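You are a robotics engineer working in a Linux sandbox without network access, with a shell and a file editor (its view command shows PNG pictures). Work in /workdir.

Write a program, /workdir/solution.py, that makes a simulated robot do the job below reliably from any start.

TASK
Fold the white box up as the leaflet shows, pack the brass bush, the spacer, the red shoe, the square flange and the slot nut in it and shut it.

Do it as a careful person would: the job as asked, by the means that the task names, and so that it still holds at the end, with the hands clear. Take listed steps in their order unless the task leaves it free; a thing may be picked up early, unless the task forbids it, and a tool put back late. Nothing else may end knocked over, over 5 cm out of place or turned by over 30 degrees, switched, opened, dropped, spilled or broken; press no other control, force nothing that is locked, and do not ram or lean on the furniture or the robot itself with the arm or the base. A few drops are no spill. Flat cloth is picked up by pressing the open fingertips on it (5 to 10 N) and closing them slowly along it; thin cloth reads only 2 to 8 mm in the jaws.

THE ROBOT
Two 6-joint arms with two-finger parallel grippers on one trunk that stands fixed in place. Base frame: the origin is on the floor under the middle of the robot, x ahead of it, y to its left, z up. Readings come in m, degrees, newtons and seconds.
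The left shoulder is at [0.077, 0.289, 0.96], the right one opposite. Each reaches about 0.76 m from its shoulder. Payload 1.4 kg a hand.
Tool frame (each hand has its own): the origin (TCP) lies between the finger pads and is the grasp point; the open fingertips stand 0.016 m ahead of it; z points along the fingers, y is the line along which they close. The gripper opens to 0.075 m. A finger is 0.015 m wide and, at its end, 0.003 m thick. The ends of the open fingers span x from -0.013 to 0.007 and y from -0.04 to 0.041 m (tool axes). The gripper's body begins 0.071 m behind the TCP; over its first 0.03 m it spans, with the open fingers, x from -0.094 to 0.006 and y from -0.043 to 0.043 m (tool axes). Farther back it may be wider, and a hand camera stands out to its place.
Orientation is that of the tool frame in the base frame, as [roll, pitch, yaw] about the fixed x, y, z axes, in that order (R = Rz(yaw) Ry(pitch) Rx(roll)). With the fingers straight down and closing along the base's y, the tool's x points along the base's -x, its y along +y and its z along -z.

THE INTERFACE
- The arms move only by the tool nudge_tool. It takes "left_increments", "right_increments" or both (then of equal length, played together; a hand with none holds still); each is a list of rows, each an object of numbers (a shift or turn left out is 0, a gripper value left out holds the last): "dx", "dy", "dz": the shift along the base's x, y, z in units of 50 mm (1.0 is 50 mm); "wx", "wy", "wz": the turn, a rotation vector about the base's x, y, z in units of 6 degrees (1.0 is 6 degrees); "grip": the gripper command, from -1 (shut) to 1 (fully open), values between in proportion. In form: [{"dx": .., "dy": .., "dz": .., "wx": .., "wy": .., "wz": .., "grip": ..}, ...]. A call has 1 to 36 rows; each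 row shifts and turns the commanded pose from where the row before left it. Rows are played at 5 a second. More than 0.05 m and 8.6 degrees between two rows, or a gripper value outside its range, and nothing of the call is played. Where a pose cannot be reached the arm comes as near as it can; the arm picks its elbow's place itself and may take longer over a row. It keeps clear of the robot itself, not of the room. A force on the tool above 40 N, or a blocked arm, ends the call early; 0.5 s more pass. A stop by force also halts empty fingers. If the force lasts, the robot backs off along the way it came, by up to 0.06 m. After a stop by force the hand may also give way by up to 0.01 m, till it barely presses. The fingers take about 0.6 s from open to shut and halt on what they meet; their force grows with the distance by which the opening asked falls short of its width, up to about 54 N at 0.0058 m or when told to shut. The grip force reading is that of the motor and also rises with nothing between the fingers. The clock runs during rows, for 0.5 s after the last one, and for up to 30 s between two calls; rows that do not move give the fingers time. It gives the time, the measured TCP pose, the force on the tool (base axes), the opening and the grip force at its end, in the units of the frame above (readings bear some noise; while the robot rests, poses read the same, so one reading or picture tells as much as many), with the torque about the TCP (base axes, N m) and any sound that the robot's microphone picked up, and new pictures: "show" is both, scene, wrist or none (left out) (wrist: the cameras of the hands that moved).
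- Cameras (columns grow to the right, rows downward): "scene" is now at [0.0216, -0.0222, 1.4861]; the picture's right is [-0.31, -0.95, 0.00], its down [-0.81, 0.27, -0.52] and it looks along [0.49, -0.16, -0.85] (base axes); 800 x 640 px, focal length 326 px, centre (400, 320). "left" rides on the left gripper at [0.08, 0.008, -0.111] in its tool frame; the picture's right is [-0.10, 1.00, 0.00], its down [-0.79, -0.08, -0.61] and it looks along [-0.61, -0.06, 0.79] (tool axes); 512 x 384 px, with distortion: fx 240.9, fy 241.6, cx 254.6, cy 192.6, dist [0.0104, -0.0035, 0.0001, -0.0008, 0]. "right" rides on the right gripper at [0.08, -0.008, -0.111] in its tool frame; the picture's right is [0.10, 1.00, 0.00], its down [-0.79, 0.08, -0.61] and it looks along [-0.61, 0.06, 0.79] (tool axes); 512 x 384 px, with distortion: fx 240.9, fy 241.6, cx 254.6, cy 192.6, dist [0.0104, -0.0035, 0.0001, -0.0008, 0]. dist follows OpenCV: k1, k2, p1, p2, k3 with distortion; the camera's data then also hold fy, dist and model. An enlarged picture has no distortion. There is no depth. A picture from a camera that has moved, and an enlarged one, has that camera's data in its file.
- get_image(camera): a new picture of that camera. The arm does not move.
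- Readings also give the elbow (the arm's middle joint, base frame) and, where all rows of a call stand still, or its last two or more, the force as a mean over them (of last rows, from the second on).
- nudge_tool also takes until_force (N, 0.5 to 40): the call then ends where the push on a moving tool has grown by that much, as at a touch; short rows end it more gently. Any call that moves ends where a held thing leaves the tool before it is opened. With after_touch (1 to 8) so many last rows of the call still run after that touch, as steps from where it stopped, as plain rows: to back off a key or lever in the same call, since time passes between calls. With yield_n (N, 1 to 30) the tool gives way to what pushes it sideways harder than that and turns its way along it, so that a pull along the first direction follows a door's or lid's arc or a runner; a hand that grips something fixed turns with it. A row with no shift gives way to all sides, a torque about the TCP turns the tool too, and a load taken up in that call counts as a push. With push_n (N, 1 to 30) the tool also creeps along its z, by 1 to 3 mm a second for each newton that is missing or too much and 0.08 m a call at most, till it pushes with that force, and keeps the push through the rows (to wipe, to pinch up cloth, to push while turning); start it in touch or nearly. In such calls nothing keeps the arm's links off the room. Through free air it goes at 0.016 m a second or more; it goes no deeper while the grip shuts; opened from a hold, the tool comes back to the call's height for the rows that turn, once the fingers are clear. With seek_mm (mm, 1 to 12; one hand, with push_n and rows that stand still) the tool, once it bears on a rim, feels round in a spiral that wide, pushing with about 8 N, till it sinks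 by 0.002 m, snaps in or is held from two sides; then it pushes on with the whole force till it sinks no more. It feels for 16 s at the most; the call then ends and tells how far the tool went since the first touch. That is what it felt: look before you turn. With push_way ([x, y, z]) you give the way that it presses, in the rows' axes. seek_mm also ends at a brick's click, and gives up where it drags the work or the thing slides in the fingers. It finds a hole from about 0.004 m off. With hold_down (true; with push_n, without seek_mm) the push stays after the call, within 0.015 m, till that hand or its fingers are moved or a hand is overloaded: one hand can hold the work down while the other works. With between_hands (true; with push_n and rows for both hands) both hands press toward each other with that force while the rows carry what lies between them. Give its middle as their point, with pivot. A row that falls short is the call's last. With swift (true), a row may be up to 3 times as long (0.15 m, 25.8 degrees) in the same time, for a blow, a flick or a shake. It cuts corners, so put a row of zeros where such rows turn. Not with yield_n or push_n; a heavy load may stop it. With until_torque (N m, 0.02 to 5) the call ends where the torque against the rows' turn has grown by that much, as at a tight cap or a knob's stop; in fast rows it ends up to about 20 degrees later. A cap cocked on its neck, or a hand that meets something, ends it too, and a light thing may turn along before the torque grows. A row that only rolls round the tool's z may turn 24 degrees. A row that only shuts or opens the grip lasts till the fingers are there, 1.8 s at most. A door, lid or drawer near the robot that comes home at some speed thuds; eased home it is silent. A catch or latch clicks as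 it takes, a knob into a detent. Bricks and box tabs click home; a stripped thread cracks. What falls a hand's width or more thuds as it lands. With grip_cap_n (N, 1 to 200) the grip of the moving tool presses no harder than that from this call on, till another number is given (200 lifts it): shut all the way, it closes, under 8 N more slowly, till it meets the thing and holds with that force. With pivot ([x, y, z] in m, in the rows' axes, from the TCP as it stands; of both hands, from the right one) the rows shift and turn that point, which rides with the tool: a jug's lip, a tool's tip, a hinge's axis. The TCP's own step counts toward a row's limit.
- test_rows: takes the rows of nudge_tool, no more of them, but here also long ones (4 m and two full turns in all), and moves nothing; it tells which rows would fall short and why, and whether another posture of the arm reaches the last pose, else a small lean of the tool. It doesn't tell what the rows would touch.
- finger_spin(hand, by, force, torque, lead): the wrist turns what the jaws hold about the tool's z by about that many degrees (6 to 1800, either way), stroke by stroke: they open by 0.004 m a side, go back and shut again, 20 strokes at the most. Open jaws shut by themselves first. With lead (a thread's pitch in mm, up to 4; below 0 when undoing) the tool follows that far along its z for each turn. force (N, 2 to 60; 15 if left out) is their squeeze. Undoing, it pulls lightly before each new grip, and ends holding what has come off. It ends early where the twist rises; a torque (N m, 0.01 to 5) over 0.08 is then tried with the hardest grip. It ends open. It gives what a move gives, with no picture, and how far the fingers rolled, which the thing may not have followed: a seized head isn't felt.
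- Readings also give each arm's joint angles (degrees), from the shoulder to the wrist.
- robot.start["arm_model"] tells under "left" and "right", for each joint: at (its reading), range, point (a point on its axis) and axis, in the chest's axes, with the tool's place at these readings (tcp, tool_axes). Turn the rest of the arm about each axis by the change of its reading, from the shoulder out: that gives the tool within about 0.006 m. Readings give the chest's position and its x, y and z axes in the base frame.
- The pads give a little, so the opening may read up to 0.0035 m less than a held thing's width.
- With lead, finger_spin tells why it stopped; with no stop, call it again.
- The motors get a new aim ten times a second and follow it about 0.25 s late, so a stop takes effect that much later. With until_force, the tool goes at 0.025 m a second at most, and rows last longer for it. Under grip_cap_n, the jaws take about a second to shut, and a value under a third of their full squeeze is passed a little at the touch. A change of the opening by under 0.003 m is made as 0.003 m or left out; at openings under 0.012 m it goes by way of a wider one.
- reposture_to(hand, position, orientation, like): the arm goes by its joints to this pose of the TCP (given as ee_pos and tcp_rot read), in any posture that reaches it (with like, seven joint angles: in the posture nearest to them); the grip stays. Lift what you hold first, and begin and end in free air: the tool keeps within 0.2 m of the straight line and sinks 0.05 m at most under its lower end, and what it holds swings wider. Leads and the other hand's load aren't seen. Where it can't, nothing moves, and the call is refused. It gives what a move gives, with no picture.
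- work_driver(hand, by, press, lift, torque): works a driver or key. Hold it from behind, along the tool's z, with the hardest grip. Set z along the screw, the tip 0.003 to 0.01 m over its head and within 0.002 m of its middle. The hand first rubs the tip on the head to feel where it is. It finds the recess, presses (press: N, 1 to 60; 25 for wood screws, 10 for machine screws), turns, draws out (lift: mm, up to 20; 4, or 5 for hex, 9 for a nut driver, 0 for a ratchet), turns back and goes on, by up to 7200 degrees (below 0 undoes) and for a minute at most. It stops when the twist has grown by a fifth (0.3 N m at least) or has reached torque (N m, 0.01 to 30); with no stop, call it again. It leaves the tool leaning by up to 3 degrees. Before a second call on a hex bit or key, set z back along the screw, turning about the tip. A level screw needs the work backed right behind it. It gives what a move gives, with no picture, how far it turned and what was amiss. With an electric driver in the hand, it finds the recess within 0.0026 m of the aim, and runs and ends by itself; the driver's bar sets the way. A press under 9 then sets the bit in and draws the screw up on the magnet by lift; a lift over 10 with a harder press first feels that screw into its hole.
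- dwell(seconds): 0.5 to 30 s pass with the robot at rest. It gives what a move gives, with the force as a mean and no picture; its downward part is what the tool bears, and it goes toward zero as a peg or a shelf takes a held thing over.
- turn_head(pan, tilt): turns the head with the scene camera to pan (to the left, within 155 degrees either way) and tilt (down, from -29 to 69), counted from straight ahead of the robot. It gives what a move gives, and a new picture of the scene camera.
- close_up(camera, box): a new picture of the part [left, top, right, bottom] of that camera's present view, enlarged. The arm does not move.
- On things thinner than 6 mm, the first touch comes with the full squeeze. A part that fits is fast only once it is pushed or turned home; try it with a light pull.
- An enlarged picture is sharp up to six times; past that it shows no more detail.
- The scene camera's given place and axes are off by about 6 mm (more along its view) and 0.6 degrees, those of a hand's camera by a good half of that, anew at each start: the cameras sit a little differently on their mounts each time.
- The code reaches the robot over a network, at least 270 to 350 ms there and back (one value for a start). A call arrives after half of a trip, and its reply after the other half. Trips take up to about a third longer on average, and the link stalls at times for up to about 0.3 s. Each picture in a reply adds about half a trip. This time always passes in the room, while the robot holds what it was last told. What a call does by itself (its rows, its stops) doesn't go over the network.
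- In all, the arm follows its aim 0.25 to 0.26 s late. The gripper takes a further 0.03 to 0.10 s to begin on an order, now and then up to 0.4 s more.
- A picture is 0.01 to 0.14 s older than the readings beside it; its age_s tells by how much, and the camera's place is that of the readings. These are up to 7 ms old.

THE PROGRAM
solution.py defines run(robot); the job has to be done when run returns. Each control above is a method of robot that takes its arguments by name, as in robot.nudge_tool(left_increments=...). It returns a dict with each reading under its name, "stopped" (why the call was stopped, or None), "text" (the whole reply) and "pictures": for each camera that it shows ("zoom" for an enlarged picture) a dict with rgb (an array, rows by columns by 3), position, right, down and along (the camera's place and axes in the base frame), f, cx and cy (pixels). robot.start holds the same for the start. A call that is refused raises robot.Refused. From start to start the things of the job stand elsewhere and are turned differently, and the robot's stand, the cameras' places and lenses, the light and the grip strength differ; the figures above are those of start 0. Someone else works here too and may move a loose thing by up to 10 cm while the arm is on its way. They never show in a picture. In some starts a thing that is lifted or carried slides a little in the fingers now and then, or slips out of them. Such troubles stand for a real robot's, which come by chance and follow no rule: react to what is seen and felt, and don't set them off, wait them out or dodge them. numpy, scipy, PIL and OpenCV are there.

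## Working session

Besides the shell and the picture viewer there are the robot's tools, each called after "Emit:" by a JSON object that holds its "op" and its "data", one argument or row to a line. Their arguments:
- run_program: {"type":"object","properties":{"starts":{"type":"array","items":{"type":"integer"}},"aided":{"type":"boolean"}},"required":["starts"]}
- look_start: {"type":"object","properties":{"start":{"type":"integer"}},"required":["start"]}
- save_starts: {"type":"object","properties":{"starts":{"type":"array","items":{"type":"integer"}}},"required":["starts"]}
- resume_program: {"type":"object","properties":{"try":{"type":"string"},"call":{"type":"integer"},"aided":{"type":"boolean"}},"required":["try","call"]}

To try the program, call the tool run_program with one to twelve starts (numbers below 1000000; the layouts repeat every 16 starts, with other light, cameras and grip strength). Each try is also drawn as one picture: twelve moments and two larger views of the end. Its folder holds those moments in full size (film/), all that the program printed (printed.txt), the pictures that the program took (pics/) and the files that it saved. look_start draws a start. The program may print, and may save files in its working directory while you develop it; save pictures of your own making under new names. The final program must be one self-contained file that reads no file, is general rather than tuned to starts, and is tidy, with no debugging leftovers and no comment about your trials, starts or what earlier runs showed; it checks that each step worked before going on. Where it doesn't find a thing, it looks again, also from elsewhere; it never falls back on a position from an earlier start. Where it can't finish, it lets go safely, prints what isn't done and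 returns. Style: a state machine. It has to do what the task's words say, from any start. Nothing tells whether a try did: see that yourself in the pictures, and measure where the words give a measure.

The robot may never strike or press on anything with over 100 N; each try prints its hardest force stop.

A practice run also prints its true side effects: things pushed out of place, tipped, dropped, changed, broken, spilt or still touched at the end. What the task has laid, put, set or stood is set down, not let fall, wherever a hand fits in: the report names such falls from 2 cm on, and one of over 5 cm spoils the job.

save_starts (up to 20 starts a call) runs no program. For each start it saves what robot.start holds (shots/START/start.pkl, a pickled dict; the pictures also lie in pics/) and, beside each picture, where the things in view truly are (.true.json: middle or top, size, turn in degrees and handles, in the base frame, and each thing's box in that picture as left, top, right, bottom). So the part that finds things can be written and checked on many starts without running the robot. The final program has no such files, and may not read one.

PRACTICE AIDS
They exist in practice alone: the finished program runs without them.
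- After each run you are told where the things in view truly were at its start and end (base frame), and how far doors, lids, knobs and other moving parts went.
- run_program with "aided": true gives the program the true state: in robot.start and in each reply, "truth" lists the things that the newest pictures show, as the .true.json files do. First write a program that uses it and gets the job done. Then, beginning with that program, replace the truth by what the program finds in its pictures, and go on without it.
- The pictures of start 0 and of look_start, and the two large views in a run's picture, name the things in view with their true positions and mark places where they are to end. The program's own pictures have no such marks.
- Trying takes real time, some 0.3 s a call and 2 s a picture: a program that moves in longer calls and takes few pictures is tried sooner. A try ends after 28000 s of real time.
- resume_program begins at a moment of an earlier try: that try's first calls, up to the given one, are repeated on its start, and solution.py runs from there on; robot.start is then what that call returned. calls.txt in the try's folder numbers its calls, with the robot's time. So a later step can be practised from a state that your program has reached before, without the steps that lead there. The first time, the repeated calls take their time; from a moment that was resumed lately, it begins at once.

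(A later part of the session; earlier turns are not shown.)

```bash
cd /workdir/dev; cat src/a_base.py src/b_box.py
```

```text
"""Folds the white mailer box, packs five parts in it and shuts it.

The box frame has its origin on the table under the middle of the floor, Y toward the front wall and
Z up. Places in it are given in millimetres, places in the base frame in metres, angles in degrees.
"""
import contextlib
import functools
import itertools
import re
from collections import Counter, namedtuple

import cv2
import numpy as np
from scipy.ndimage import gaussian_filter, map_coordinates
from scipy.optimize import least_squares
from scipy.spatial import ConvexHull
from scipy.spatial.transform import Rotation

X, Y, Z = np.eye(3)


class Setback(Exception):
    """A step did not work; it may be tried again."""


class Slip(Setback):
    """The jaws have lost their hold."""


# ---------------------------------------------------------------------------------------- geometry

def vec(*values):
    return np.array(values, float)


def unit(v):
    return v / np.linalg.norm(v)


def sin(degrees):
    return np.sin(np.radians(degrees))


def cos(degrees):
    return np.cos(np.radians(degrees))


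def wrap(degrees, period=360):
    return (degrees + period / 2) % period - period / 2


def skew(v):
    return np.array([[0, -v[2], v[1]], [v[2], 0, -v[0]], [-v[1], v[0], 0]])


def exp_rot(v):
    return cv2.Rodrigues(np.array(v, float))[0]


def log_rot(R):
    return Rotation.from_matrix(R).as_rotvec()


def turn(axis, degrees):
    return exp_rot(axis * np.radians(degrees))


def tilt(toward, degrees):
    """The turn that swings hanging fingers toward a level direction."""
    return turn(np.cross(toward, Z), degrees)


def hanging(x_axis):
    """Tool orientation with the fingers straight down."""
    return np.c_[x_axis, np.cross(-Z, x_axis), -Z]


def ahead(lean):
    """Tool orientation with the jaws along Y and the fingers leaning toward X."""
    return tilt(X, lean) @ hanging(-X)


def corners(xs, ys, zs):
    return np.array([(x, y, z) for x in xs for y in ys for z in zs], float)


# -------------------------------------------------------------------------------------------- arms

OPEN = 75

# A tool pose in the base frame, the opening in mm (None keeps it) and the wrench that the tool exerts.
Way = namedtuple("Way", "p R gap load", defaults=(None, np.zeros(6)))


def between(start, goal, share):
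    return Way(start.p + share * (goal.p - start.p), exp_rot(share * log_rot(goal.R @ start.R.T)) @ start.R,
               goal.gap, start.load + share * (goal.load - start.load))


def fingertip(R, y=0.0):
    """The lowest point of a finger's end (tool axes, mm) at the place y along the jaws."""
    return vec(np.clip(-40 * R[2, 0], -6, 6), y, 16)


def hand_hulls(gap):
    """Convex pieces of a hand (tool axes, mm): two fingers, rail, motor and camera."""
    sections = ((16, -6, 6.5, 0, 3), (-35, -53, 7, 1, 17), (-54, -95, 7.5, 2, 24), (-72, -95, 7.5, 2, 27))
    fingers = [np.vstack([corners((x0, x1), (side * (gap / 2 + y0), side * (gap / 2 + y1)), (z,))
                          for z, x0, x1, y0, y1 in sections]) for side in (1, -1)]
    return fingers + [corners((-95, 8), (-43, 43), (-92, -65)), corners((-74, -14), (-30, 30), (-190, -92)),
                      corners((-14, 95), (-20, 20), (-132, -100))]


def clearance(way, points):
    """About how many millimetres the hand stays away from points."""
    local = np.c_[1000 * (points - way.p) @ way.R, np.ones(len(points))]
    return min((local @ ConvexHull(hull).equations.T).max(1).min() for hull in hand_hulls(way.gap))


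class Arm:
    """Kinematics of one arm, a fitted model of how it differs from its readings, and its command."""

    JOINTS = [0, 1, 3, 4, 5, 6]
    STIFFNESS = vec(320, 360, 320, 16, 14, 10)
    FLEX = vec(1, 1, 1, 12, 12, 12) / 1000
    SEED = vec(20, 20, 100, 50, 90, 0)
    BULK = np.vstack(hand_hulls(0)[2:]) / 1000

    def __init__(self, name, start):
        model, chest = start["arm_model"][name], vec(*start["chest position"])
        self.name = name
        self.zero, self.range, self.points, axes = (
            np.array(model[key], float)[self.JOINTS] for key in ("at", "range", "point", "axis"))
        self.points += chest
        self.axes = axes / np.linalg.norm(axes, axis=1)[:, None]
        self.tcp = model["tcp"] + chest
        self.tool = Rotation.from_matrix(np.transpose(model["tool_axes"])).as_matrix()
        self.errors = np.zeros(24)
        self.lessons = []
        self.trim = np.zeros(3)
        self.vigour, self.adrift = 1.0, False
        self.update(start)
        self.yield_command()

    def update(self, reply):
        self.q = vec(*reply[self.name + "_joint angles"])[self.JOINTS]
        self.gap = 1000 * reply[self.name + "_finger_gap"]
        self.read = (vec(*reply[self.name + "_ee_pos"]),
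                     Rotation.from_euler("xyz", reply[self.name + "_tcp_rot"], degrees=True).as_matrix())

    def yield_command(self):
        """Takes the present pose as the commanded one, as the robot does after a stop."""
        self.command, self.aim = self.read, self.pose()

    def pose(self):
        error = self.error(self.q)
        return Way(self.read[0] + error[3:], exp_rot(error[:3]) @ self.read[1])

    def chain(self, q):
        R, t, points, axes = np.eye(3), np.zeros(3), [], []
        for point, axis, angle in zip(self.points, self.axes, np.radians(q - self.zero)):
            points.append(R @ point + t)
            axes.append(R @ axis)
            step = exp_rot(axes[-1] * angle)
            R, t = step @ R, step @ (t - points[-1]) + points[-1]
        p, points, axes = R @ self.tcp + t, np.array(points), np.array(axes)
        return p, R @ self.tool, points, np.vstack([np.cross(axes, p - points).T, axes.T])

    def solve(self, p, R, q=SEED):
        """Joint angles for a pose as read, and whether they reach it."""
        weight = vec(1, 1, 1, 0.2, 0.2, 0.2)
        for _ in range(60):
            now_p, now_R, _, J = self.chain(q)
            miss = weight * np.r_[p - now_p, log_rot(R @ now_R.T)]
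            if np.linalg.norm(miss) < 1e-4:
                break
            J = J * weight[:, None]
            step = np.degrees(J.T @ np.linalg.solve(J @ J.T + 1e-4 * np.eye(6), miss))
            q, before = np.clip(q + step * min(1, 20 / np.abs(step).max()), *self.range.T), q
            if np.abs(q - before).max() < 1e-2:
                break
        return q, np.linalg.norm(miss) < 1e-3

    def basis(self, q):
        """Turn and shift of the hand per unit of joint offset, sag, shoulder error and camera mount."""
        p, R, points, J = self.chain(q)
        masses = ((1, 1.3, points[1:3].mean(0)), (2, 1.0, points[2:4].mean(0)), (3, 0.45, points[4]),
                  (4, 0.4, points[5]), (5, 0.7, p + R @ vec(-0.04, 0, -0.09)))
        gravity = [sum(-9.8 * mass * (at - points[j]) @ np.cross(Z, J[3:, j]) for link, mass, at in masses
                       if link >= j) for j in range(6)]
        J, one, none = np.roll(J, 3, 0), np.eye(3), np.zeros((3, 3))
        return np.hstack([J * 0.03, J * gravity * [0, 0.001, 0.001, 0.008, 0.008, 0.008],
                          np.vstack([one, -skew(p - self.points[0])]) * 0.012, np.vstack([none, one]) * 0.008,
                          np.vstack([R, skew(R @ vec(0.08, 0, -0.111)) @ R]) * 0.006, np.vstack([none, R]) * 0.005])

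    def error(self, q):
        return self.basis(q)[:, :18] @ self.errors[:18]

    def learn(self, rows, misses):
        """Refits the error model with more measurements, each scaled by its uncertainty."""
        self.lessons.append((rows, rows @ self.errors + misses))
        A, b = (np.concatenate(part) for part in zip(*self.lessons))
        self.errors = np.linalg.solve(A.T @ A + np.eye(len(self.errors)), A.T @ b)

    def finger(self, y=0.0):
        """Where a fingertip is, with the links bent by their load."""
        hand = self.pose()
        lever, flex = hand.R @ fingertip(hand.R, y) / 1000, self.chain(self.q)[3] @ (self.FLEX * self.torques())
        return hand.p + lever - flex[:3] - np.cross(flex[3:], lever)

    def feel(self, height, y=0.0):
        """Learns from a fingertip that is pressed on something of known height."""
        tip = self.finger(y)
        row = np.r_[np.cross(tip - self.read[0], Z), Z] @ self.basis(self.q) * (np.arange(24) < 18)
        if abs(height - tip[2]) < 0.008:
            self.learn(row[None] / 0.001, vec(height - tip[2]) / 0.001)

    def order(self, way, q=SEED):
        """The pose to command so that the tool truly stands at a way and exerts its load, the joints, their room."""
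        for _ in range(2):
            error = self.error(q)
            p, R = way.p - error[3:], exp_rot(-error[:3]) @ way.R
            q, reached = self.solve(p, R, q)
        now_p, now_R, _, J = self.chain(q)
        wound = q + np.degrees(self.vigour * J.T @ way.load * (1 / self.STIFFNESS + self.FLEX))
        wound_p, wound_R = self.chain(wound)[:2]
        room = min(np.min([q, wound] - self.range[:, 0]), np.min(self.range[:, 1] - [q, wound]), q[2] - 20)
        bulk = wound_p + self.BULK @ wound_R.T
        off_trunk = 1000 * np.maximum(bulk[:, 0] - 0.16, np.abs(bulk[:, 1]) - 0.24).min()
        room = max(min(room, off_trunk - 6), 0) if reached and off_trunk > 0 else -1.0
        return (p + self.trim + wound_p - now_p, wound_R @ now_R.T @ R), q, room

    def give(self, way, push):
        """The millimetres by which the arm yields to a downward push of a fingertip that does not slide."""
        J = self.chain(self.order(way)[1])[3][:3]
        return 1000 * self.vigour * push / np.linalg.inv(J * (1 / self.STIFFNESS + self.FLEX) @ J.T)[2, 2]

    def margin(self, ways):
        """The least room in degrees that the joints have at these ways; below zero if out of reach."""
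        least, q = 90.0, self.SEED
        for way in ways:
            _, q, room = self.order(way, q)
            least = min(least, room)
            if least < 0:
                break
        return least

    def way_at(self, q, gap=None):
        (p, R), error = self.chain(q)[:2], self.error(q)
        return Way(p + error[3:], exp_rot(error[:3]) @ R, gap)

    def above(self, way, height):
        """An unloaded way some millimetres over this one; drawn toward the shoulder or leaning where joints run out."""
        inward = unit((self.points[0] - way.p) * (1, 1, 0))
        for share in (0, 0.15, 0.3):
            option = Way(way.p + (Z + share * inward) * height / 1000, way.R, way.gap)
            if self.margin([option]) > 3:
                return option
        q = self.order(way)[1]
        for _ in range(6):
            miss = way.p + Z * height / 1000 - self.way_at(q).p
            q[:3] += np.degrees(np.linalg.lstsq(self.chain(q)[3][:3, :3], miss, rcond=0.05)[0])
            q = np.clip(q, np.maximum(self.range[:, 0] + 4, vec(-180, -180, 24, -180, -180, -180)), self.range[:, 1] - 4)
        return self.way_at(q, way.gap)

    def torques(self):
        """What the joints exert, from how far they lag behind their command."""
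        p, R = self.chain(self.q)[:2]
        wound = self.solve(self.command[0] - self.trim + p - self.read[0], self.command[1] @ self.read[1].T @ R, self.q)[0]
        return self.STIFFNESS * np.radians(wound - self.q)

    def effort(self):
        """The force that the tool exerts."""
        J, weight = self.chain(self.q)[3], 1 / vec(0.8, 1.0, 0.8, 0.15, 0.12, 0.1)
        return np.linalg.lstsq(J[:3].T * weight[:, None], self.torques() * weight, rcond=None)[0]


# --------------------------------------------------------------------------------------------- box

CARD, WALL, LID = 2.8, 49.3, 153.1
Panel = namedtuple("Panel", "parent hinge out outline")


def make_panels():
    """The flat blank: each panel's parent, a point of its crease, the way it sticks out, its outline."""
    def both(half):
        return half + [(-x, y) for x, y in half[::-1]]

    panels = {
        "floor": (None, (0, 0), Y, both([(86.5, -81.5), (86.5, 81.5)])),
        "front": ("floor", (0, 81.5), Y, both([(87, 81.5), (87, 130.7)])),
        "top": ("front", (0, 130.7), Y, both([(83.4, 130.7), (83.4, 137.4)])),
        "inner": ("top", (0, 137.4), Y,
                  both([(83.4, 137.4), (81.2, 183.7), (65, 183.7), (63, 186.6), (31, 186.6), (29, 183.7)])),
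        "back": ("floor", (0, -81.5), -Y, both([(86.5, -130.9), (86.5, -81.5)])),
        "lid": ("back", (0, -130.9), -Y, both([(82.5, -284), (82.5, -130.9)])),
        "tuck": ("lid", (0, -284), -Y, both([(65.4, -323), (76.4, -284)]))}
    for sign, side in ((1, "far"), (-1, "near")):
        for name, parent, (hinge_x, hinge_y), out, outline in (
                (side, "floor", (86.5, 0), sign * X, [(86.5, -78.5), (135.7, -78.5), (135.7, 78.5), (86.5, 78.5)]),
                (side + " front ear", side, (86.5, 78.5), Y,
                 [(89.7, 78.5), (133.7, 78.5), (133.7, 117.5), (124.3, 137.6), (89.7, 137.6)]),
                (side + " back ear", side, (86.5, -78.5), -Y,
                 [(89.7, -135), (124.3, -135), (133.7, -114.5), (133.7, -78.5), (89.7, -78.5)]),
                (side + " wing", "lid", (82.5, -215), sign * X,
                 [(82.5, -136.5), (82.5, -277), (122.6, -261), (122.6, -181), (114, -165), (106, -153),
                  (98, -145), (90, -139.5)])):
            panels[name] = (parent, (sign * hinge_x, hinge_y), out, [(sign * x, y) for x, y in outline][::sign])
    return {name: Panel(parent, vec(*hinge, CARD / 2), out, np.array(outline, "f4"))
            for name, (parent, hinge, out, outline) in panels.items()}


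def make_rim(step=3):
    """Points on the panels' outlines: panel number, place, outward normal and whether the card is cut there."""
    slots = [np.array([(x - 18, 72.4), (x - 18, 76.7), (x + 18, 76.7), (x + 18, 72.4)], "f4") for x in (47, -47)]
    rim = []
    for number, outline in [*enumerate(panel.outline for panel in PANELS.values()), *((0, slot) for slot in slots)]:
        for a, b in zip(outline, np.roll(outline, -1, 0)):
            count = int(np.linalg.norm(b - a) / step)
            normal = unit(b - a)[::-1] * (1, -1)
            for k in range(count):
                point = a + (b - a) * (k + 0.5) / count
                beyond = tuple(map(float, point + 0.6 * normal))
                cut = any(outline is slot for slot in slots) or all(
                    cv2.pointPolygonTest(panel.outline, beyond, False) < 0 for panel in PANELS.values())
                rim.append((number, *point, *normal, cut))
    rim = np.array(rim)
    flat = np.zeros((len(rim), 1))
    return rim[:, 0].astype(int), np.c_[rim[:, 1:3], flat + CARD / 2], np.c_[rim[:, 3:5], flat], rim[:, 5] > 0


def make_chart():
    """The number of the panel at each millimetre of the flat blank, 255 beside it."""
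    chart = np.full((700, 700), 255, "u1")
    for number, panel in enumerate(PANELS.values()):
        cv2.fillPoly(chart, [((panel.outline + 350) * 16).astype("i4")], number, shift=4)
    return chart


PANELS = make_panels()
RIM_PANEL, RIM_POINT, RIM_NORMAL, RIM_CUT = make_rim()
CHART = make_chart()

# How a flap is bent: where on its crease, the way it sticks out, its length, how far behind the crease a finger may
# stand, the pull that keeps this finger there, the angle and force of the last press, and the angle to be kept.
Flap = namedtuple("Flap", "hinge out length room brace peak press enough heave", defaults=(0,))
SIDES, LID_FLAPS = ("far", "near"), ("far wing", "near wing", "tuck")
FLAPS = {"top": Flap(PANELS["top"].hinge, Y, 53, 44, 4, 154, 6, 56, 34),
         "tuck": Flap(PANELS["tuck"].hinge, -Y, 39, 49, 1, 122, 0, 46),
         **{side: Flap(PANELS[side].hinge - 50 * Y, PANELS[side].out, WALL, 59, 4, 165, 19, 80) for side in SIDES},
         **{wing: Flap(PANELS[wing].hinge - 5 * Y, PANELS[wing].out, 40.1, 50, 1, 174, 14, 94)
            for wing in ("far wing", "near wing")}}


def set_after(peak):
    """The angle that a crease keeps after it was bent this far."""
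    return 0.6 * max(peak - 15, 0)


class Box:
    """Where the box stands and how far each crease is bent."""

    def __init__(self, x, y, yaw, table, angles=None):
        self.origin, self.yaw, self.R = vec(x, y, table), yaw, turn(Z, yaw)
        self.angles = dict(angles or dict.fromkeys(PANELS, 0.0))

    def changed(self, shift=(0, 0, 0), **angles):
        return Box(*(self.origin[:2] + shift[:2]), self.yaw + shift[2], self.origin[2], {**self.angles, **angles})

    def moved(self, pivot, shift, spin):
        """The box shifted and turned about one of its points."""
        turned = self.changed((0, 0, spin))
        return turned.changed((*(self.place(pivot) + shift - turned.place(pivot))[:2], 0))

    def slope(self, name):
        """How far a flap is bent; the top counts as one with the inner wall, and the back with the lid."""
        return self.angles[name] + self.angles[{"top": "inner", "back": "lid"}.get(name, "floor")]

    def place(self, point):
        return self.origin + point @ self.R.T / 1000

    def local(self, p):
        return 1000 * (p - self.origin) @ self.R

    def way(self, point, R, tip, force=np.zeros(3), gap=None):
        """The way that puts a point of the tool (tip) on a point of the box and exerts a force there."""
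        R, force = self.R @ R, self.R @ force
        lever = R @ tip / 1000
        return Way(self.place(point) - lever, R, gap, np.r_[force, np.cross(lever, force)])

    def frames(self):
        """For each panel the turn and shift from the flat blank to its present place in the box frame."""
        frames = {None: (np.eye(3), np.zeros(3))}
        for name, panel in PANELS.items():
            R, t = frames[panel.parent]
            bend = tilt(panel.out, self.angles[name])
            frames[name] = R @ bend, R @ (panel.hinge - bend @ panel.hinge) + t
        return tuple(np.array(part) for part in zip(*(frames[name] for name in PANELS)))

    def edges(self):
        """The rim points in the box frame."""
        R, t = (part[RIM_PANEL] for part in self.frames())
        return np.einsum("nij,nj->ni", R, RIM_POINT) + t

    def covers(self, eye, targets):
        """For rays from the eye to targets (box frame), the share of the way at which they first meet card."""
        first = np.full(len(targets), np.inf)
        for number, (R, t) in enumerate(zip(*self.frames())):
            start, along = (eye - t) @ R, (targets - eye) @ R
            share = (CARD / 2 * (1 + np.sign(start[2] - CARD / 2)) - start[2]) / (along[:, 2] + 1e-9)
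            column, row = np.clip(np.round(start[:2] + share[:, None] * along[:, :2]) + 350, 0, 699).astype(int).T
            first = np.where((CHART[row, column] == number) & (share > 0), np.minimum(first, share), first)
        return first


# ------------------------------------------------------------------------------------------- parts

class Part(namedtuple("Part", "length width height round slot")):
    """Sizes in mm, whether it is round, and its place in the box."""

    def span(self, across):
        return self.length if across else self.width


PARTS = {"spacer": Part(42, 42, 17, True, (44, -31)),
         "square flange": Part(46, 46, 16, False, (40, 29)),
         "slot nut": Part(32, 30, 20, False, (-1, -35)),
         "brass bush": Part(38, 38, 20, True, (-44, -31)),
         "red shoe": Part(52, 26, 18, False, (-38, 31))}

# The room kept for the other job's things, from the yellow line's front end; the taller ones stand farther back.
NEIGHBOURS = np.vstack([corners((depth - 0.02, depth, depth + 0.02), np.arange(start, 0.3, 0.02), np.arange(top, 0, -0.02))
                        for depth, start, top in ((0.09, 0.095, 0.025), (0.21, 0.045, 0.045), (0.31, 0.045, 0.125))])

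# The middle of a part's foot and the heading of its length.
Spot = namedtuple("Spot", "p yaw")


def crown(name, spot):
    """Points round the top of a part."""
    part, angles = PARTS[name], np.arange(0, 360, 15)
    ring = np.c_[cos(angles), sin(angles)]
    if not part.round:
        ring /= np.abs(ring).max(1, keepdims=True)
    return spot.p + np.c_[ring * (part.length / 2, part.width / 2), np.full(len(ring), part.height)] @ turn(Z, spot.yaw).T / 1000


def grip(place, heading, lean, gap):
    """The way at which the fingers stand on both sides of a part's foot."""
    R = turn(Z, heading) @ ahead(lean)
    middle = R @ vec(0, 0, 8)
    return Way(place + vec(-middle[0], -middle[1], 4.5 - R[2] @ fingertip(R)) / 1000, R, gap)
```

```bash
cd /workdir/dev; cat src/c_vision.py src/d_cell.py src/d_eyes.py
```

```text
# ------------------------------------------------------------------------------------------ vision

def project(camera, points):
    ray = (points - camera["position"]) @ np.c_[camera["right"], camera["down"], camera["along"]]
    depth = np.maximum(ray[..., 2], 1e-3)
    x, y = ray[..., 0] / depth, ray[..., 1] / depth
    if "dist" in camera:
        k1, k2, p1, p2 = camera["dist"][:4]
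        r = np.minimum(x * x + y * y, 4)
        grow = 1 + k1 * r + k2 * r * r
        x, y = x * grow + 2 * p1 * x * y + p2 * (r + 2 * x * x), y * grow + p1 * (r + 2 * y * y) + 2 * p2 * x * y
    return np.stack([camera["cx"] - 0.5 + camera["f"] * x, camera["cy"] - 0.5 + camera.get("fy", camera["f"]) * y], -1)


def corrected(camera, correction, about):
    """The camera turned about a point by the first three numbers and shifted by the last three."""
    R = exp_rot(correction[:3])
    return dict(camera, position=R @ (camera["position"] - about) + about + correction[3:],
                **{axis: R @ camera[axis] for axis in ("right", "down", "along")})


def sample(image, uv):
    return map_coordinates(image, [uv[..., 1], uv[..., 0]], order=1, mode="nearest")


def paint_hull(mask, camera, points):
    ahead = (points - camera["position"]) @ camera["along"] > 0.01
    if ahead.sum() > 2:
        hull = cv2.convexHull(np.clip(project(camera, points[ahead]), -2e4, 2e4).astype("i4"))
        cv2.fillConvexPoly(mask, hull, 1)


class View:
    """A picture with its camera's best known pose and a mask of what the robot itself hides."""

    def __init__(self, camera, hulls):
        self.camera = camera
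        self.white = np.log(gaussian_filter(camera["rgb"][..., 2].astype("f4"), 0.7) + 12)
        hidden = np.zeros(self.white.shape, "u1")
        for hull in hulls:
            paint_hull(hidden, camera, hull)
        self.hidden = cv2.dilate(hidden, np.ones((15, 15), "u1"))
        self.hidden[:4] = self.hidden[-4:] = self.hidden[:, :4] = self.hidden[:, -4:] = 1

    def shows(self, uv):
        return sample(self.hidden, uv) == 0

    def rim(self, box, chosen, outward=0.0):
        """Places of rim points on the faces that are turned to the camera, in the box frame."""
        R, t = (part[RIM_PANEL[chosen]] for part in box.frames())
        points = np.einsum("nij,nj->ni", R, RIM_POINT[chosen] + outward * RIM_NORMAL[chosen]) + t
        facing = np.sign(((box.local(self.camera["position"]) - points) * R[:, :, 2]).sum(1))
        return points + R[:, :, 2] * facing[:, None] * CARD / 2

    def outline(self, box):
        """The rim points at which white card should be seen to end."""
        eye, every = box.local(self.camera["position"]), np.arange(len(RIM_PANEL))
        points, beyond = self.rim(box, every), self.rim(box, every, 4.0)
        sight = eye - points
        distance = np.linalg.norm(sight, axis=1)
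        in_view = (1 - box.covers(eye, points)) * distance < 4
        normal = box.frames()[0][RIM_PANEL, :, 2]
        broad = np.abs((sight * normal).sum(1)) > 0.12 * distance
        cut_shows = RIM_CUT & ((sight * (beyond - points)).sum(1) > 1.4 * distance)
        return every[in_view & broad & (cut_shows | np.isinf(box.covers(eye, beyond)))]

    def contrast(self, box, chosen, width, camera=None):
        """How much whiter the picture is inside than outside at each rim point; nan where it is hidden."""
        inner, outer = (project(camera or self.camera, box.place(self.rim(box, chosen, outward)))
                        for outward in (-width, width))
        step = np.clip(sample(self.white, inner) - sample(self.white, outer), -0.3, 0.3) / 0.3
        return np.where(self.shows(inner) & self.shows(outer), step, np.nan)

    def edges(self, box, camera, reach):
        """The rim points that have an edge within reach (pixels), with that edge's place and normal."""
        chosen = self.outline(box)
        points, beyond = self.rim(box, chosen), self.rim(box, chosen, 1.0)
        along = np.cross(box.frames()[0][RIM_PANEL[chosen], :, 2], beyond - points)
        uv, uv_along, uv_beyond = (project(camera, box.place(p)) for p in (points, points + along, beyond))
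        normal = (uv_along - uv)[:, ::-1] * (1, -1)
        normal *= np.sign(((uv_beyond - uv) * normal).sum(1, keepdims=True)) / (
            np.linalg.norm(normal, axis=1, keepdims=True) + 1e-9)
        offsets = np.arange(-reach - 1, reach + 1.01, 0.5)
        profile = sample(self.white, uv[:, None] + offsets[None, :, None] * normal[:, None])
        drop, offsets = profile[:, :-4] - profile[:, 4:], offsets[2:-2]
        peaks = (drop >= np.roll(drop, 1, 1)) & (drop >= np.roll(drop, -1, 1))
        best = np.argmax(np.minimum(drop, 0.35) * np.exp(-0.5 * (offsets / reach) ** 2) * peaks, 1)
        best = best.clip(1, len(offsets) - 2)
        before, peak, after = (drop[np.arange(len(best)), best + k] for k in (-1, 0, 1))
        offset = offsets[best] + 0.25 * np.clip((before - after) / np.minimum(before - 2 * peak + after, -1e-6), -2, 2)
        found = self.shows(uv) & (peak > 0.08)
        return chosen[found], (uv + offset[:, None] * normal)[found], normal[found], self.shows(uv).sum()

    def fit(self, model, spread, coarse):
        """Fits numbers of known spread so that model(numbers) = (box, camera) matches the picture's edges.

        Returns the numbers, their information matrix and the share of the outline that matched.
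        """
        numbers, width = np.zeros(len(spread)), spread / 2
        chosen, random = self.outline(model(numbers)[0])[::2], np.random.default_rng(0)
        for band in (12, 9, 6, 4) if coarse else ():
            tries = numbers + random.normal(size=(120, len(spread))) * width * (np.arange(120) > 0)[:, None]
            scores = [np.nansum(self.contrast(box, chosen, band, camera)) for box, camera in map(model, tries)]
            best = tries[np.argsort(scores)[-12:]]
            numbers, width = best.mean(0), best.std(0) * 1.1
        for reach in (10, 8, 6, 4, 3, 2):
            chosen, target, normal, expected = self.edges(*model(numbers), reach)
            if len(chosen) < 30:
                return numbers, np.diag(spread ** -2), 0.0

            def misses(scaled):
                box, camera = model(scaled * spread)
                uv = project(camera, box.place(self.rim(box, chosen)))
                return np.r_[((uv - target) * normal).sum(1), scaled]

            result = least_squares(misses, numbers / spread, loss="cauchy", f_scale=reach / 4, max_nfev=8)
            numbers = result.x * spread
        jacobian = result.jac / spread
        return numbers, jacobian.T @ jacobian, (np.abs(result.fun[:len(chosen)]) < 1.2).sum() / expected


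# ------------------------------------------------------------------------------------------ motion

class Cell:
    """The robot: moves along ways and pictures with corrected cameras."""

    def __init__(self, robot):
        self.robot = robot
        self.left, self.right = Arm("left", robot.start), Arm("right", robot.start)
        self.arms = self.left, self.right
        self.scene = robot.start["pictures"]["scene"]
        self.scene_error = np.zeros(6)
        self.clicks = 0
        self.table = self.edge = self.line = None

    def other(self, arm):
        return self.right if arm is self.left else self.left

    def call(self, control, **arguments):
        try:
            reply = getattr(self.robot, control)(**arguments)
        except self.robot.Refused as refusal:
            raise Setback(f"{control} was refused: {refusal}") from None
        self.clicks += str(reply.get("heard")).count("click")
        if "left_ee_pos" in reply:
            for arm in self.arms:
                arm.update(reply)
        return reply

    def plan(self, courses, step, swing):
        """Commands that take the arms through their ways on straight lines, step (mm) or swing (degrees) at a time."""
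        commands, joints = [], {arm: arm.q for arm in courses}
        for number in range(len(next(iter(courses.values())))):
            legs = {arm: ([arm.aim, *ways][number], ways[number]) for arm, ways in courses.items()}
            count = int(0.98 + max(max(0.5, 1000 * np.linalg.norm(goal.p - start.p) / step,
                                       np.degrees(np.linalg.norm(log_rot(goal.R @ start.R.T))) / swing,
                                       np.linalg.norm((goal.load - start.load)[:3]) / 5) for start, goal in legs.values()))
            for share in np.arange(1, count + 1) / count:
                commands.append({})
                for arm, (start, goal) in legs.items():
                    order, joints[arm], room = arm.order(between(start, goal, share), joints[arm])
                    if room < 0:
                        raise Setback(f"the {arm.name} arm cannot reach far enough")
                    commands[-1][arm] = Way(*order, goal.gap)
        return commands

    def play(self, commands, holding=False, **options):
        """Sends commands as rows. Card that springs out of the jaws ends a call; the rest is then sent anew."""
        while commands:
            last = {arm: Way(*arm.command) for arm in commands[0]}
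            rows, owners = {arm: [] for arm in last}, []
            for number, command in enumerate(commands[:30]):
                deltas = {arm: np.r_[(way.p - last[arm].p) / 0.05, np.degrees(log_rot(way.R @ last[arm].R.T)) / 6]
                          for arm, way in command.items()}
                parts = int(1.02 + max(max(np.linalg.norm(delta[:3]), np.linalg.norm(delta[3:]) / 1.4)
                                       for delta in deltas.values()))
                if len(owners) + parts > 36:
                    break
                for arm, way in command.items():
                    row = dict(zip(("dx", "dy", "dz", "wx", "wy", "wz"), map(float, deltas[arm] / parts)))
                    if way.gap is not None:
                        row["grip"] = float(np.clip(2 * way.gap / OPEN - 1, -1, 1))
                    rows[arm] += [row] * parts
                owners, last = owners + [number] * parts, command
            resting = {arm: (arm.read, arm.command) for arm in self.arms if arm not in rows}
            reply = self.call("nudge_tool", **{arm.name + "_increments": rows[arm] for arm in rows}, **options)
            trouble = reply["stopped"] or "".join(re.findall(r".*(?:reach|commanded pose).*", reply["text"]))
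            if not trouble:
                for arm, way in last.items():
                    arm.command = way[:2]
                commands = commands[owners[-1] + 1:]
                continue
            for arm in rows:
                arm.yield_command()
            for holder, (read, pressing) in resting.items():
                holder.command = read
                self.play([{holder: Way(*pressing)}] * 2)
            self.left.adrift = self.right.adrift = True
            row = re.search(r"row (\d+).*left the tool", trouble)
            if not row:
                raise Setback(f"a move was stopped ({trouble})")
            if holding:
                raise Slip("what the jaws held has slipped out")
            commands = commands[owners[int(row[1]) - 1]:]

    def anchor(self, arm):
        """A stop leaves the commanded pose known only roughly; this sets it anew, in free air."""
        p, R = arm.command
        self.call("reposture_to", hand=arm.name, position=p.tolist(), like=np.insert(arm.q, 2, 0).tolist(),
                  orientation=Rotation.from_matrix(R).as_euler("xyz", degrees=True).tolist())
        arm.adrift = False

    def move(self, arm, ways, step=30, swing=7, rest=0, along=None, **options):
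        """Takes an arm through ways, and the other arm at the same time through the ways given as along."""
        courses = {arm: ways, self.other(arm): along} if along else {arm: ways}
        commands = self.plan(courses, step, swing)
        self.play(commands + commands[-1:] * rest, **options)
        for moved, course in courses.items():
            moved.aim = course[-1]._replace(gap=None)
            if not moved.aim.load.any() and np.linalg.norm(moved.read[0] - moved.command[0]) > 0.04:
                moved.yield_command()
                moved.adrift = True
                raise Setback(f"the {moved.name} hand has not followed its command")

    def travel(self, arm, goal, **options):
        """Swings the joints evenly to a way in free air, high over what stands beyond the yellow line."""
        def heights(way):
            points = way.p + np.vstack(hand_hulls(OPEN)) @ way.R.T / 1000
            beyond = self.line is not None and points[:, 1].max() > self.line + 0.01 and points[:, 0].max() > self.edge + 0.2
            return points[:, 2].min(), self.table + 0.15 if beyond else 0

        _, end, room = arm.order(goal)
        if room < 0:
            raise Setback(f"the {arm.name} arm cannot reach far enough")
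        begin, ways = arm.order(arm.aim, arm.q)[1], []
        count = int(np.abs(end - begin).max() / 8) + 1
        for share in np.arange(1, count) / count:
            q = begin + share * (end - begin)
            way = arm.way_at(q, goal.gap)
            low, needed = heights(way)
            dip = max((1 - share) * heights(arm.aim)[0] + share * heights(goal)[0], needed) - low
            raised = arm.above(way, 1000 * dip) if dip > 0.002 else way
            ways.append(raised if arm.order(raised, q)[2] > 0 else way)
        self.move(arm, [*ways, goal], step=40, swing=8, **options)
        if arm.adrift:
            self.anchor(arm)
        else:
            arm.trim = np.clip(arm.trim + 0.2 * (goal.p - arm.pose().p), -0.006, 0.006)

    def rise(self, arm, height):
        """Takes the load off, then lifts the hand by some millimetres."""
        eased = [arm.aim._replace(load=np.zeros(6))] * 2 if arm.aim.load.any() else []
        self.move(arm, [*eased, arm.above(arm.aim, height)])

    def park(self, arm):
        """Swings the arm out to its side, where it hides nothing from the scene camera."""
        aside = Way(*arm.chain(vec(-45, 0, 95, 72, 90, 0))[:2])
        if np.linalg.norm(arm.aim.p - aside.p) > 0.03:
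            self.travel(arm, aside)

    def hulls(self):
        """Convex pieces of both arms in the base frame."""
        cube, pieces = corners(*[(-0.045, 0.045)] * 3), []
        for arm in self.arms:
            hand, joints = arm.pose(), arm.chain(arm.q)[2]
            pieces += [hand.p + hull @ hand.R.T / 1000 for hull in hand_hulls(arm.gap)]
            pieces += [np.vstack([a + cube, b + cube]) for a, b in zip(joints[1:-1], joints[2:])]
        return pieces

    def hand_view(self, arm):
        camera = self.call("get_image", camera=arm.name)["pictures"][arm.name]
        own, hulls = 9 * self.arms.index(arm), self.hulls()
        return View(corrected(camera, arm.basis(arm.q) @ arm.errors, arm.read[0]),
                    hulls[own:own + 3] + hulls[9 - own:18 - own])

    def scene_view(self, middle=None, radius=0.0):
        """A new picture of the scene camera, or of its part round a point."""
        if middle is None:
            camera = self.call("get_image", camera="scene")["pictures"]["scene"]
        else:
            half = self.scene["f"] * radius / np.linalg.norm(middle - self.scene["position"])
            u, v = project(self.scene, middle)
            window = [float(edge) for edge in (u - half, v - 0.8 * half, u + half, v + 0.8 * half)]
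            camera = self.call("close_up", camera="scene", box=window)["pictures"]["zoom"]
        return View(corrected(camera, self.scene_error, self.scene["position"]), self.hulls())

    def face(self, point):
        """Turns the head to a point."""
        ray = point - self.scene["position"]
        pan, down = np.degrees([np.arctan2(ray[1], ray[0]), np.arctan2(-ray[2], np.hypot(*ray[:2]))])
        self.scene = self.call("turn_head", pan=float(pan), tilt=float(min(down, 69)))["pictures"]["scene"]


# ---------------------------------------------------------------------------------------- looking

class Eyes(Cell):
    """Keeps track of the box and the parts."""

    def __init__(self, robot):
        super().__init__(robot)
        self.box, self.parts, self.measured = None, {}, False

    def check_hand(self, arm):
        view, hand, known = self.hand_view(arm), arm.pose().p, len(arm.lessons)
        spread = np.repeat([0.08, 0.02], 3) / min(1 + known, 5)
        correction, information, match = view.fit(
            lambda numbers: (self.box, corrected(view.camera, numbers, hand)), spread, known < 4)
        if match > 0.6:
            doubt = 4 * np.linalg.inv(information) + np.diag(np.repeat([0.002, 0.0007], 3) ** 2)
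            weight = np.linalg.cholesky(np.linalg.inv(doubt)).T
            arm.learn(weight @ arm.basis(arm.q), weight @ correction)
        return correction, match
```

```bash
cd /workdir/dev; cat src/e_job.py
```

```text
# ------------------------------------------------------------------------------------------ skills

class Hands(Eyes):
    """What the hands can do to the box and the parts."""

    carried = goal = None

    def off_place(self, slack):
        x, y, _ = self.box.origin - self.goal.origin
        return max(-x / 0.008, x / 0.015, abs(y) / 0.015, abs(self.box.yaw - self.goal.yaw) / 4) > slack

    def posture(self, arm, options, needs):
        """The first of the options for which the arm easily reaches all ways that needs(option) gives."""
        margins = []
        for option in options:
            margins.append(arm.margin(needs(option)))
            if margins[-1] > 12:
                return option
        if max(margins) < 0:
            raise Setback(f"the {arm.name} arm cannot reach the box")
        return options[int(np.argmax(margins))]

    def inward(self, arm, lean):
        """Jaws across the box, fingers leaning from the arm's own end of the box toward its middle."""
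        own = Y if arm is self.left else -Y
        return tilt(-own, lean) @ hanging(own)

    def approach(self, arm, way):
        """Travels to a way over the box and looks at the box from there."""
        self.travel(arm, way, rest=2, grip_cap_n=200)
        self.locate(arm)

    def calibrate(self, arm, spots):
        """Learns the arm's errors from hand camera pictures of the blank, taken at (x, y, z, orientation)."""
        for *point, R in spots:
            way = self.box.way(vec(*point), R, fingertip(R), gap=OPEN)
            if arm.margin([way]) > 3:
                self.travel(arm, way, rest=2)
                self.check_hand(arm)
        self.park(arm)

    def touch(self, arm, way, heights, y=0.0):
        """Lowers a fingertip through heights and on to the card, till the arm bears on it; learns the height there."""
        step = arm.give(way(CARD), 7)
        ways = [way(height) for height in heights]
        for depth in 1.6 * step - 1.5 + np.clip(step, 1.2, 3) * np.arange(6):
            self.move(arm, [*ways, way(CARD - depth)], rest=1)
            ways = []
            if arm.effort()[2] < -10 * arm.vigour:
                return arm.feel(self.table + CARD / 1000, y)
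        raise Setback(f"the {arm.name} hand does not find the card")

    def hold(self, arm, x, y, push=18):
        """Pins the card to the table with the shut fingers."""
        def way(R, height, push=0):
            return self.box.way(vec(x, y, height), R, fingertip(R), -push * Z, 0)

        options = [tilt(X, ahead) @ self.inward(arm, lean) for lean in (43, 35) for ahead in (0, 12, 24)]
        R = self.posture(arm, options, lambda R: [way(R, 0), way(R, 90)])
        self.approach(arm, way(R, 90))
        deep = way(R, CARD - max(arm.give(way(R, CARD), 9), 4))
        self.move(arm, [way(R, 15), way(R, 8), deep, deep, way(R, CARD - 1, push)])
        if push > 10:
            arm.feel(self.table + CARD / 1000)

    def clamp(self):
        """Holds the box by pinching the front wall with the left hand, one finger standing on the floor."""
        def way(R, height, gap, push=0):
            return self.box.way(vec(0, 78, height), R, fingertip(R), -push * Z, gap)

        arm = self.left
        R = self.posture(arm, [ahead(lean) for lean in (18, 26, 34)], lambda R: [way(R, 0, 0), way(R, 90, 0)])
        self.approach(arm, way(R, 90, 36))
        self.move(arm, [way(R, 35, 36), way(R, 30, 24), way(R, 10, 24), way(R, 8, 0)], rest=4, grip_cap_n=10)
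        if not 6 < arm.gap < 14:
            raise Setback("the front wall is not in the jaws")
        self.move(arm, [way(R, CARD - 1, 0, 3), way(R, CARD - 1, 0, 16)])

    def unclamp(self):
        arm = self.left
        self.move(arm, [arm.aim._replace(gap=24, load=np.zeros(6))], rest=3, grip_cap_n=200)
        self.move(arm, [Way(arm.aim.p + self.box.R @ step / 1000, arm.aim.R) for step in (vec(0, 2, 58), vec(0, 110, 85))])

    def drag(self, pivot, shift, spin):
        """Draws the blank along with the right fingertips: by a shift, and by a turn about one of its points."""
        def way(R, share, height=CARD - 0.3, push=0, pull=0):
            box, soon = (self.box.moved(pivot, part * shift, part * spin) for part in (share, share + 0.01))
            spot = vec(0, -240 if spin else -100, height)
            force = pull * unit(soon.place(spot) - box.place(spot)) @ box.R - push * Z
            return box.way(spot, R, fingertip(R), force, 0)

        arm = self.right
        options = [turn(Z, heading) @ ahead(lean) for lean in (0, 14, 28) for heading in (0, 25, -25)]
        R = self.posture(arm, options, lambda R: [way(R, share, height) for share in (0, 1) for height in (0, 70)])
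        self.travel(arm, way(R, 0, 70))
        self.touch(arm, functools.partial(way, R, 0), (15, 8))
        self.move(arm, [way(R, 0, push=15)] + [way(R, share, push=15, pull=8) for share in np.linspace(0, 1, 9)],
                  step=10, rest=2)
        self.move(arm, [way(R, 1, push=15)], rest=1)
        self.rise(arm, 70)

    def rocking(self, flap, R, behind, rock, gap, push=17, height=CARD - 0.3, jaws=None, brace=0):
        """The way at which one finger stands behind a crease and the hand is rocked so that the other is lifted."""
        rocked, foot = tilt(flap.out, rock) @ R, flap.hinge * (1, 1, 0) - behind * flap.out + height * Z
        tip = fingertip(rocked, -np.sign(R[:, 1] @ flap.out) * gap / 2)
        return self.box.way(foot, rocked, tip, -push * Z - brace * flap.out, jaws)

    def curl(self, arm, flap, R, angle):
        """Bends a flap farther with one hand, by one stroke.

        One finger stands on the card behind the crease and the other is drawn against the flap. The hand
        rocks on the standing finger, which lifts the flap by its edge. A flap that is steep enough slides
        on the finger, and the closing jaws take it over.
        """
        length = flap.length
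        outer, overhangs = np.sign(R[:, 1] @ flap.out), self.box.place(flap.hinge + length * flap.out)[0] < self.edge - 0.005
        rock = min(angle - 55, 12) if angle > 55 else -6 if overhangs else -4
        behind = min(OPEN * cos(rock) - 6 - length * cos(angle), flap.room)
        way = functools.partial(self.rocking, flap, R, behind)
        most = min(40, 30 + 2 * angle, np.degrees(np.arcsin(min((length - 14) / behind, 1))))
        most = next((rock for rock in np.arange(most, 14, -3) if arm.margin([way(rock, 60), way(rock, 30)]) > 2), 14)
        self.touch(arm, lambda height: way(rock, OPEN, 0, height, OPEN), (length * sin(angle) + 25, 14, 8), -outer * OPEN / 2)
        self.move(arm, [way(rock, OPEN)], rest=1)
        foot, free = (self.box.local(arm.finger(side * OPEN / 2)) for side in (-outer, outer))
        rock, behind = max(rock, np.degrees((free - foot)[2] / OPEN)) + 0.5, (flap.hinge - foot) @ flap.out
        push = 17 + np.clip(arm.give(way(rock, OPEN), 10) - 5, 0, 4)
        way = functools.partial(self.rocking, flap, R, behind, brace=flap.brace, push=push)
        contact, least = length * sin(angle - rock) - behind * sin(rock), max(behind - length + 12, 16)
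        touch = min(behind * cos(rock) + length * cos(angle - rock), OPEN)
        with contextlib.suppress(Slip):
            self.move(arm, [way(rock, touch)] * 3 + [way(rock, touch, jaws=touch - (7 if angle < 45 else 3))], rest=3,
                      grip_cap_n=11 if angle < 15 or angle > 35 and flap.brace > 1 else 8)
            span = arm.gap - length * cos(angle - rock) if angle < 45 else behind
            rocks = np.linspace(rock, most, 8)[1:]
            lifts = np.minimum((contact + span * sin(rocks)) / length, 1)
            gaps = np.maximum(span * cos(rocks) + length * np.sqrt(1 - lifts ** 2), least)
            stroke = list(zip(rocks, gaps))
            if lifts[-1] > 0.85:
                stroke += [(most, gap) for gap in np.linspace(gaps[-1], least, 5)[1:]]
            stroke = stroke[:1] + [(rock, gap) for rock, gap in stroke[1:] if flap.press
                                   or gap > span * cos(rock) + length * cos(flap.peak - rock)]
            rock, gap = stroke[-1]
            self.move(arm, [way(*step, jaws=step[1] - 6) for step in stroke], rest=1, holding=True)
            if flap.press and not flap.brace > 1 and behind > 2 - length * cos(flap.peak) and arm.gap < least + 6:
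                point = flap.hinge + (length - 12) * (cos(flap.peak) * flap.out + sin(flap.peak) * Z) + CARD / 2 * Z
                self.move(arm, [self.box.way(point, R, fingertip(R, outer * gap / 2), -flap.press * Z)], rest=2, swing=5)
                self.move(arm, [way(rock, gap, push=10, brace=0)], swing=5)
        way = functools.partial(way, brace=0)
        self.move(arm, [way(rock, opening, push=8, jaws=opening) for opening in np.arange(OPEN, arm.gap - 1, -12)[::-1]]
                  + [way(rock, OPEN, push=0, jaws=OPEN), way(rock / 2, OPEN, push=0, height=length + 10)], grip_cap_n=200)

    def sweep(self, arm, flap, R, first):
        """Takes a flap whose edge is up over to its peak with one finger: first by its edge, then by its back.

        The front wall is heaved up on the way, which puts the greater load on the lower of the top strip's creases.
        """
        out, length = flap.out, flap.length
        under, start = np.clip(length * sin(first) - 4, 3, 14), max(first - 10, 0)

        def way(angle, push=0, clear=0, height=0):
            heave = flap.heave * np.interp(angle, (5, 50, 100, 125, 150), (0, 0.5, 1, 0.75, 0.45))
            hinge, hand = flap.hinge + WALL * ((cos(heave) - 1) * out + sin(heave) * Z), tilt(out, heave / 2 - 8) @ R
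            along, behind = cos(angle) * out + sin(angle) * Z, sin(angle) * out - cos(angle) * Z
            point = hinge + length * along - under * Z if angle < 90 else (
                hinge + (length - np.interp(angle, (100, 150), (13, 7))) * along)
            against = out if angle < 90 else behind
            point = np.maximum(point + CARD / 2 * behind + clear * against, (-np.inf, -np.inf, -1.5)) + height * Z
            return self.box.way(point, hand, fingertip(hand, np.sign(R[:, 1] @ out) * OPEN / 2), -push * against, OPEN)

        self.move(arm, [way(start, 0, 6 + first / 8, height) for height in (35, 9, 1.5, 0)])
        self.move(arm, [way(angle, 6 if 35 < angle < 75 else 5) for angle in (start, *np.arange(start, flap.peak, 10))],
                  step=15, rest=1)
        self.move(arm, [way(flap.peak, flap.press)], rest=2)
        self.move(arm, [way(angle, 0, 4) for angle in np.linspace(flap.peak - 10, set_after(flap.peak) - 15, 6)])
        self.rise(arm, 50)

    def bend(self, arm, name, stroke, options, done):
        """Works on a flap, stroke by stroke, until done() holds."""
        def way(R, rock, height):
            return self.box.way(flap.hinge + height * Z, tilt(flap.out, rock) @ R, fingertip(R), gap=OPEN)

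        flap = FLAPS[name]
        R = self.posture(arm, options, lambda R: [way(R, -8, 0), way(R, 26, 15)])
        for _ in range(8):
            if done():
                return R
            self.approach(arm, arm.above(way(R, 0, 0), 75))
            if self.off_place(3):
                raise Setback("the box has left its place")
            if not done():
                stroke(arm, flap, R, self.box.slope(name))
        raise Setback(f"the {name} does not stay bent")

    def is_set(self, name, slack=0):
        """Whether a flap keeps the angle that it needs; of a side, the ears must have given way as well."""
        ears = [abs(self.box.angles[f"{name} {end} ear"]) for end in ("front", "back") if name in SIDES]
        return self.box.slope(name) > FLAPS[name].enough - slack and (not ears or max(ears) > 27 - slack)

    def fold_ear(self, arm, side, end, peak):
        """Takes an ear round, first with the outer finger, then with the inner one, and pinches it against its side."""
        name, lean = f"{side} {end} ear", self.box.angles[side]
        outward, hinge, flat = PANELS[side].out, PANELS[name].hinge, PANELS[name].out
        root = hinge + 16 * (cos(lean) * outward + sin(lean) * Z)
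        inward = cos(lean) * Z - sin(lean) * outward

        def way(R, angle, finger, clear=0, height=0, radius=37):
            along, behind = cos(angle) * flat + sin(angle) * inward, sin(angle) * flat - cos(angle) * inward
            point, gap = root + radius * along + (clear + 3 + 4 * sin(angle)) * behind, 50 if finger > 0 else 70
            point[2] = root[2] + height
            return self.box.way(point, R, fingertip(R, finger * np.sign(R[:, 1] @ outward) * gap / 2), gap=gap)

        def pinch(R, gap):
            return self.box.way(root - 34 * flat - max(gap - 6, 0) / 2 * outward, R, fingertip(R), gap=gap)

        def upright(R, height, away=0):
            point = height * Z + (85 + away) * outward + 45 * flat
            return self.box.way(point, R, fingertip(R, np.sign(R[:, 1] @ outward) * 35), gap=70)

        first = self.box.angles[name]
        options = [tilt(-outward, tip) @ self.inward(arm, lean) for tip in (6, 0, -6) for lean in (40, 30, 45)]
        R = self.posture(arm, options, lambda R: [way(R, first, 1, 18, 65), way(R, first, 1, 18), pinch(R, 0),
                                                  way(R, 15, -1, radius=70), way(R, 90, -1, 10, 65)])
        self.approach(arm, way(R, first, 1, 18, 65))
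        self.move(arm, [way(R, first, 1, 18)] * 2 + [way(R, angle, 1) for angle in np.linspace(first, 105, 9)]
                  + [way(R, 70, 1), way(R, 20, 1, radius=70)], step=15)
        self.move(arm, [way(R, 15, -1, radius=70)] + [way(R, angle, -1) for angle in range(35, 141, 15)], step=15)
        self.move(arm, [pinch(R, CARD + 40 * np.tan(np.radians(180 - peak)))], rest=4)
        self.move(arm, [way(R, angle, -1) for angle in (150, 135, 120, 100, 75)])
        self.rise(arm, 55)
        self.move(arm, [upright(R, 71, 25), upright(R, 36, 25), upright(R, 36), upright(R, 36), upright(R, 36, 25)])
        self.rise(arm, 45)
        self.box.angles[name] = set_after(peak)

    def on_lid(self, R, swing, reach, gap=0, push=0, away=0, backing=0):
        """The way at which the right hand's front finger pushes the lid, which has swung up this far with the back."""
        along, behind, back = turn(-X, swing) @ -Y, turn(-X, swing) @ -Z, min(swing, 90)
        edge = PANELS["back"].hinge + WALL * (sin(back) * Z - cos(back) * Y) + LID * along + 2 * behind
        point = edge - (LID - reach) * turn(-X, max(swing, 73)) @ -Y - away * Y
        point[2] = max(point[2], 8)
        way = self.box.way(point, R, fingertip(R, gap / 2 + 2), -push * behind, gap)
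        return way._replace(load=way.load + self.box.way(point, R, fingertip(R, -gap / 2), backing * Y).load)

    def route(self, name, targets):
        """An arm and a grip that can take a part to the first possible of the targets, or None.

        A target is a place and the headings that the hand may have there.
        """
        part, spot, edges = PARTS[name], self.parts[name], self.box.edges()
        others = np.vstack([self.box.place(edges[edges[:, 2] > 8]), vec(self.edge, self.line, self.table) + NEIGHBOURS,
                            *(crown(other, at) for other, at in self.parts.items() if other != name)])

        def best(arm, place, headings, lean, gap, room):
            ways = {heading: grip(place, heading, lean, min(gap, OPEN)) for heading in headings}
            scores = {heading: min(clearance(way, others) - room, 8) for heading, way in ways.items()}
            scores = {heading: min(score, arm.margin([ways[heading], arm.above(ways[heading], 70)]) - 3)
                      for heading, score in scores.items() if score > 0}
            return max((heading for heading in scores if scores[heading] > 0), key=scores.get, default=None)

        @functools.cache
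        def taking(arm, lean, across):
            ray = spot.p - arm.points[0]
            radial = np.degrees(np.arctan2(ray[1], ray[0]))
            headings = radial + vec(0, 25, -25, 50, -50, 75, -75) if part.round else (
                radial + wrap(spot.yaw + across - radial, 180) + vec(0, 180, -180))
            return best(arm, spot.p, headings, lean, part.span(across) + 22, 2)

        for (place, headings), lean, across, arm in itertools.product(
                targets, (21, 28, 35, 41, 47), (0,) if part.round else (0, 90), self.arms):
            heading = taking(arm, lean, across)
            if heading is not None:
                final = best(arm, place, headings, lean, part.span(across) + 8, -1)
                if final is not None:
                    return arm, lean, across, heading, place, final
        return None

    def transfer(self, name, targets):
        """Moves a part to one of the targets; false if none can be reached."""
        route = self.route(name, targets)
        if not route:
            return False
        arm, lean, across, heading, place, final = route
        part, before = PARTS[name], self.parts[name]
        wide = min(part.span(across) + 22, OPEN)
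        self.travel(arm, arm.above(grip(before.p, heading, lean, wide), 70), rest=2, grip_cap_n=200)
        for height in (28, 0):
            spot = self.find_part(name, arm)
            if np.linalg.norm(spot.p - before.p) > 0.025:
                raise Setback(f"the {name} has been moved")
            taking = grip(spot.p, heading + (0 if part.round else wrap(spot.yaw - before.yaw, 90)), lean, wide)
            self.move(arm, [arm.above(taking, height + 25), arm.above(taking, height)], step=15, rest=2)
        self.move(arm, [taking._replace(gap=0)], rest=4)
        if arm.gap < 10:
            raise Setback(f"the {name} is not in the jaws")
        self.carried = arm, taking._replace(gap=None)
        self.move(arm, [arm.above(self.carried[1], 64)], holding=True)
        laying = grip(place, final, lean, None)
        self.travel(arm, arm.above(laying, 64), holding=True)
        self.set_down(arm, laying)
        self.parts[name] = Spot(place, final - across)
        return True

    def set_down(self, arm, way):
        self.move(arm, [arm.above(way, 30), arm.above(way, -1)], step=15, rest=2, holding=True)
        self.carried = None
        self.move(arm, [arm.aim._replace(gap=arm.gap + 10)], rest=3)
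        self.rise(arm, 70)

    def let_go(self):
        """Puts back a part that is still in the jaws, opens the hands and lifts them clear."""
        if self.carried:
            (arm, way), self.carried = self.carried, None
            if arm.gap > 10:
                self.rise(arm, max(1000 * (way.p - arm.aim.p)[2] + 64, 5))
                self.travel(arm, arm.above(way, 64))
                self.set_down(arm, way)
        for arm in self.arms:
            height = 1000 * (arm.aim.p[2] - self.table)
            if height < 150:
                self.move(arm, [arm.aim._replace(gap=arm.gap + 14, load=np.zeros(6))], rest=2, grip_cap_n=200)
                self.rise(arm, max(120 - height, 40))

    def set_aside(self, names, places):
        """Moves one of these parts to the first of the places that is free."""
        for name in names:
            free = [place for place in places if all(
                np.linalg.norm((place - at.p)[:2]) > 0.006 + (PARTS[name].length + PARTS[other].length) / 1900
                for other, at in self.parts.items() if other != name)]
            if self.transfer(name, [(place, (0, -20, 20, -40)) for place in free]):
                return
        raise Setback(f"no hand can move the {names[0]}")
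```

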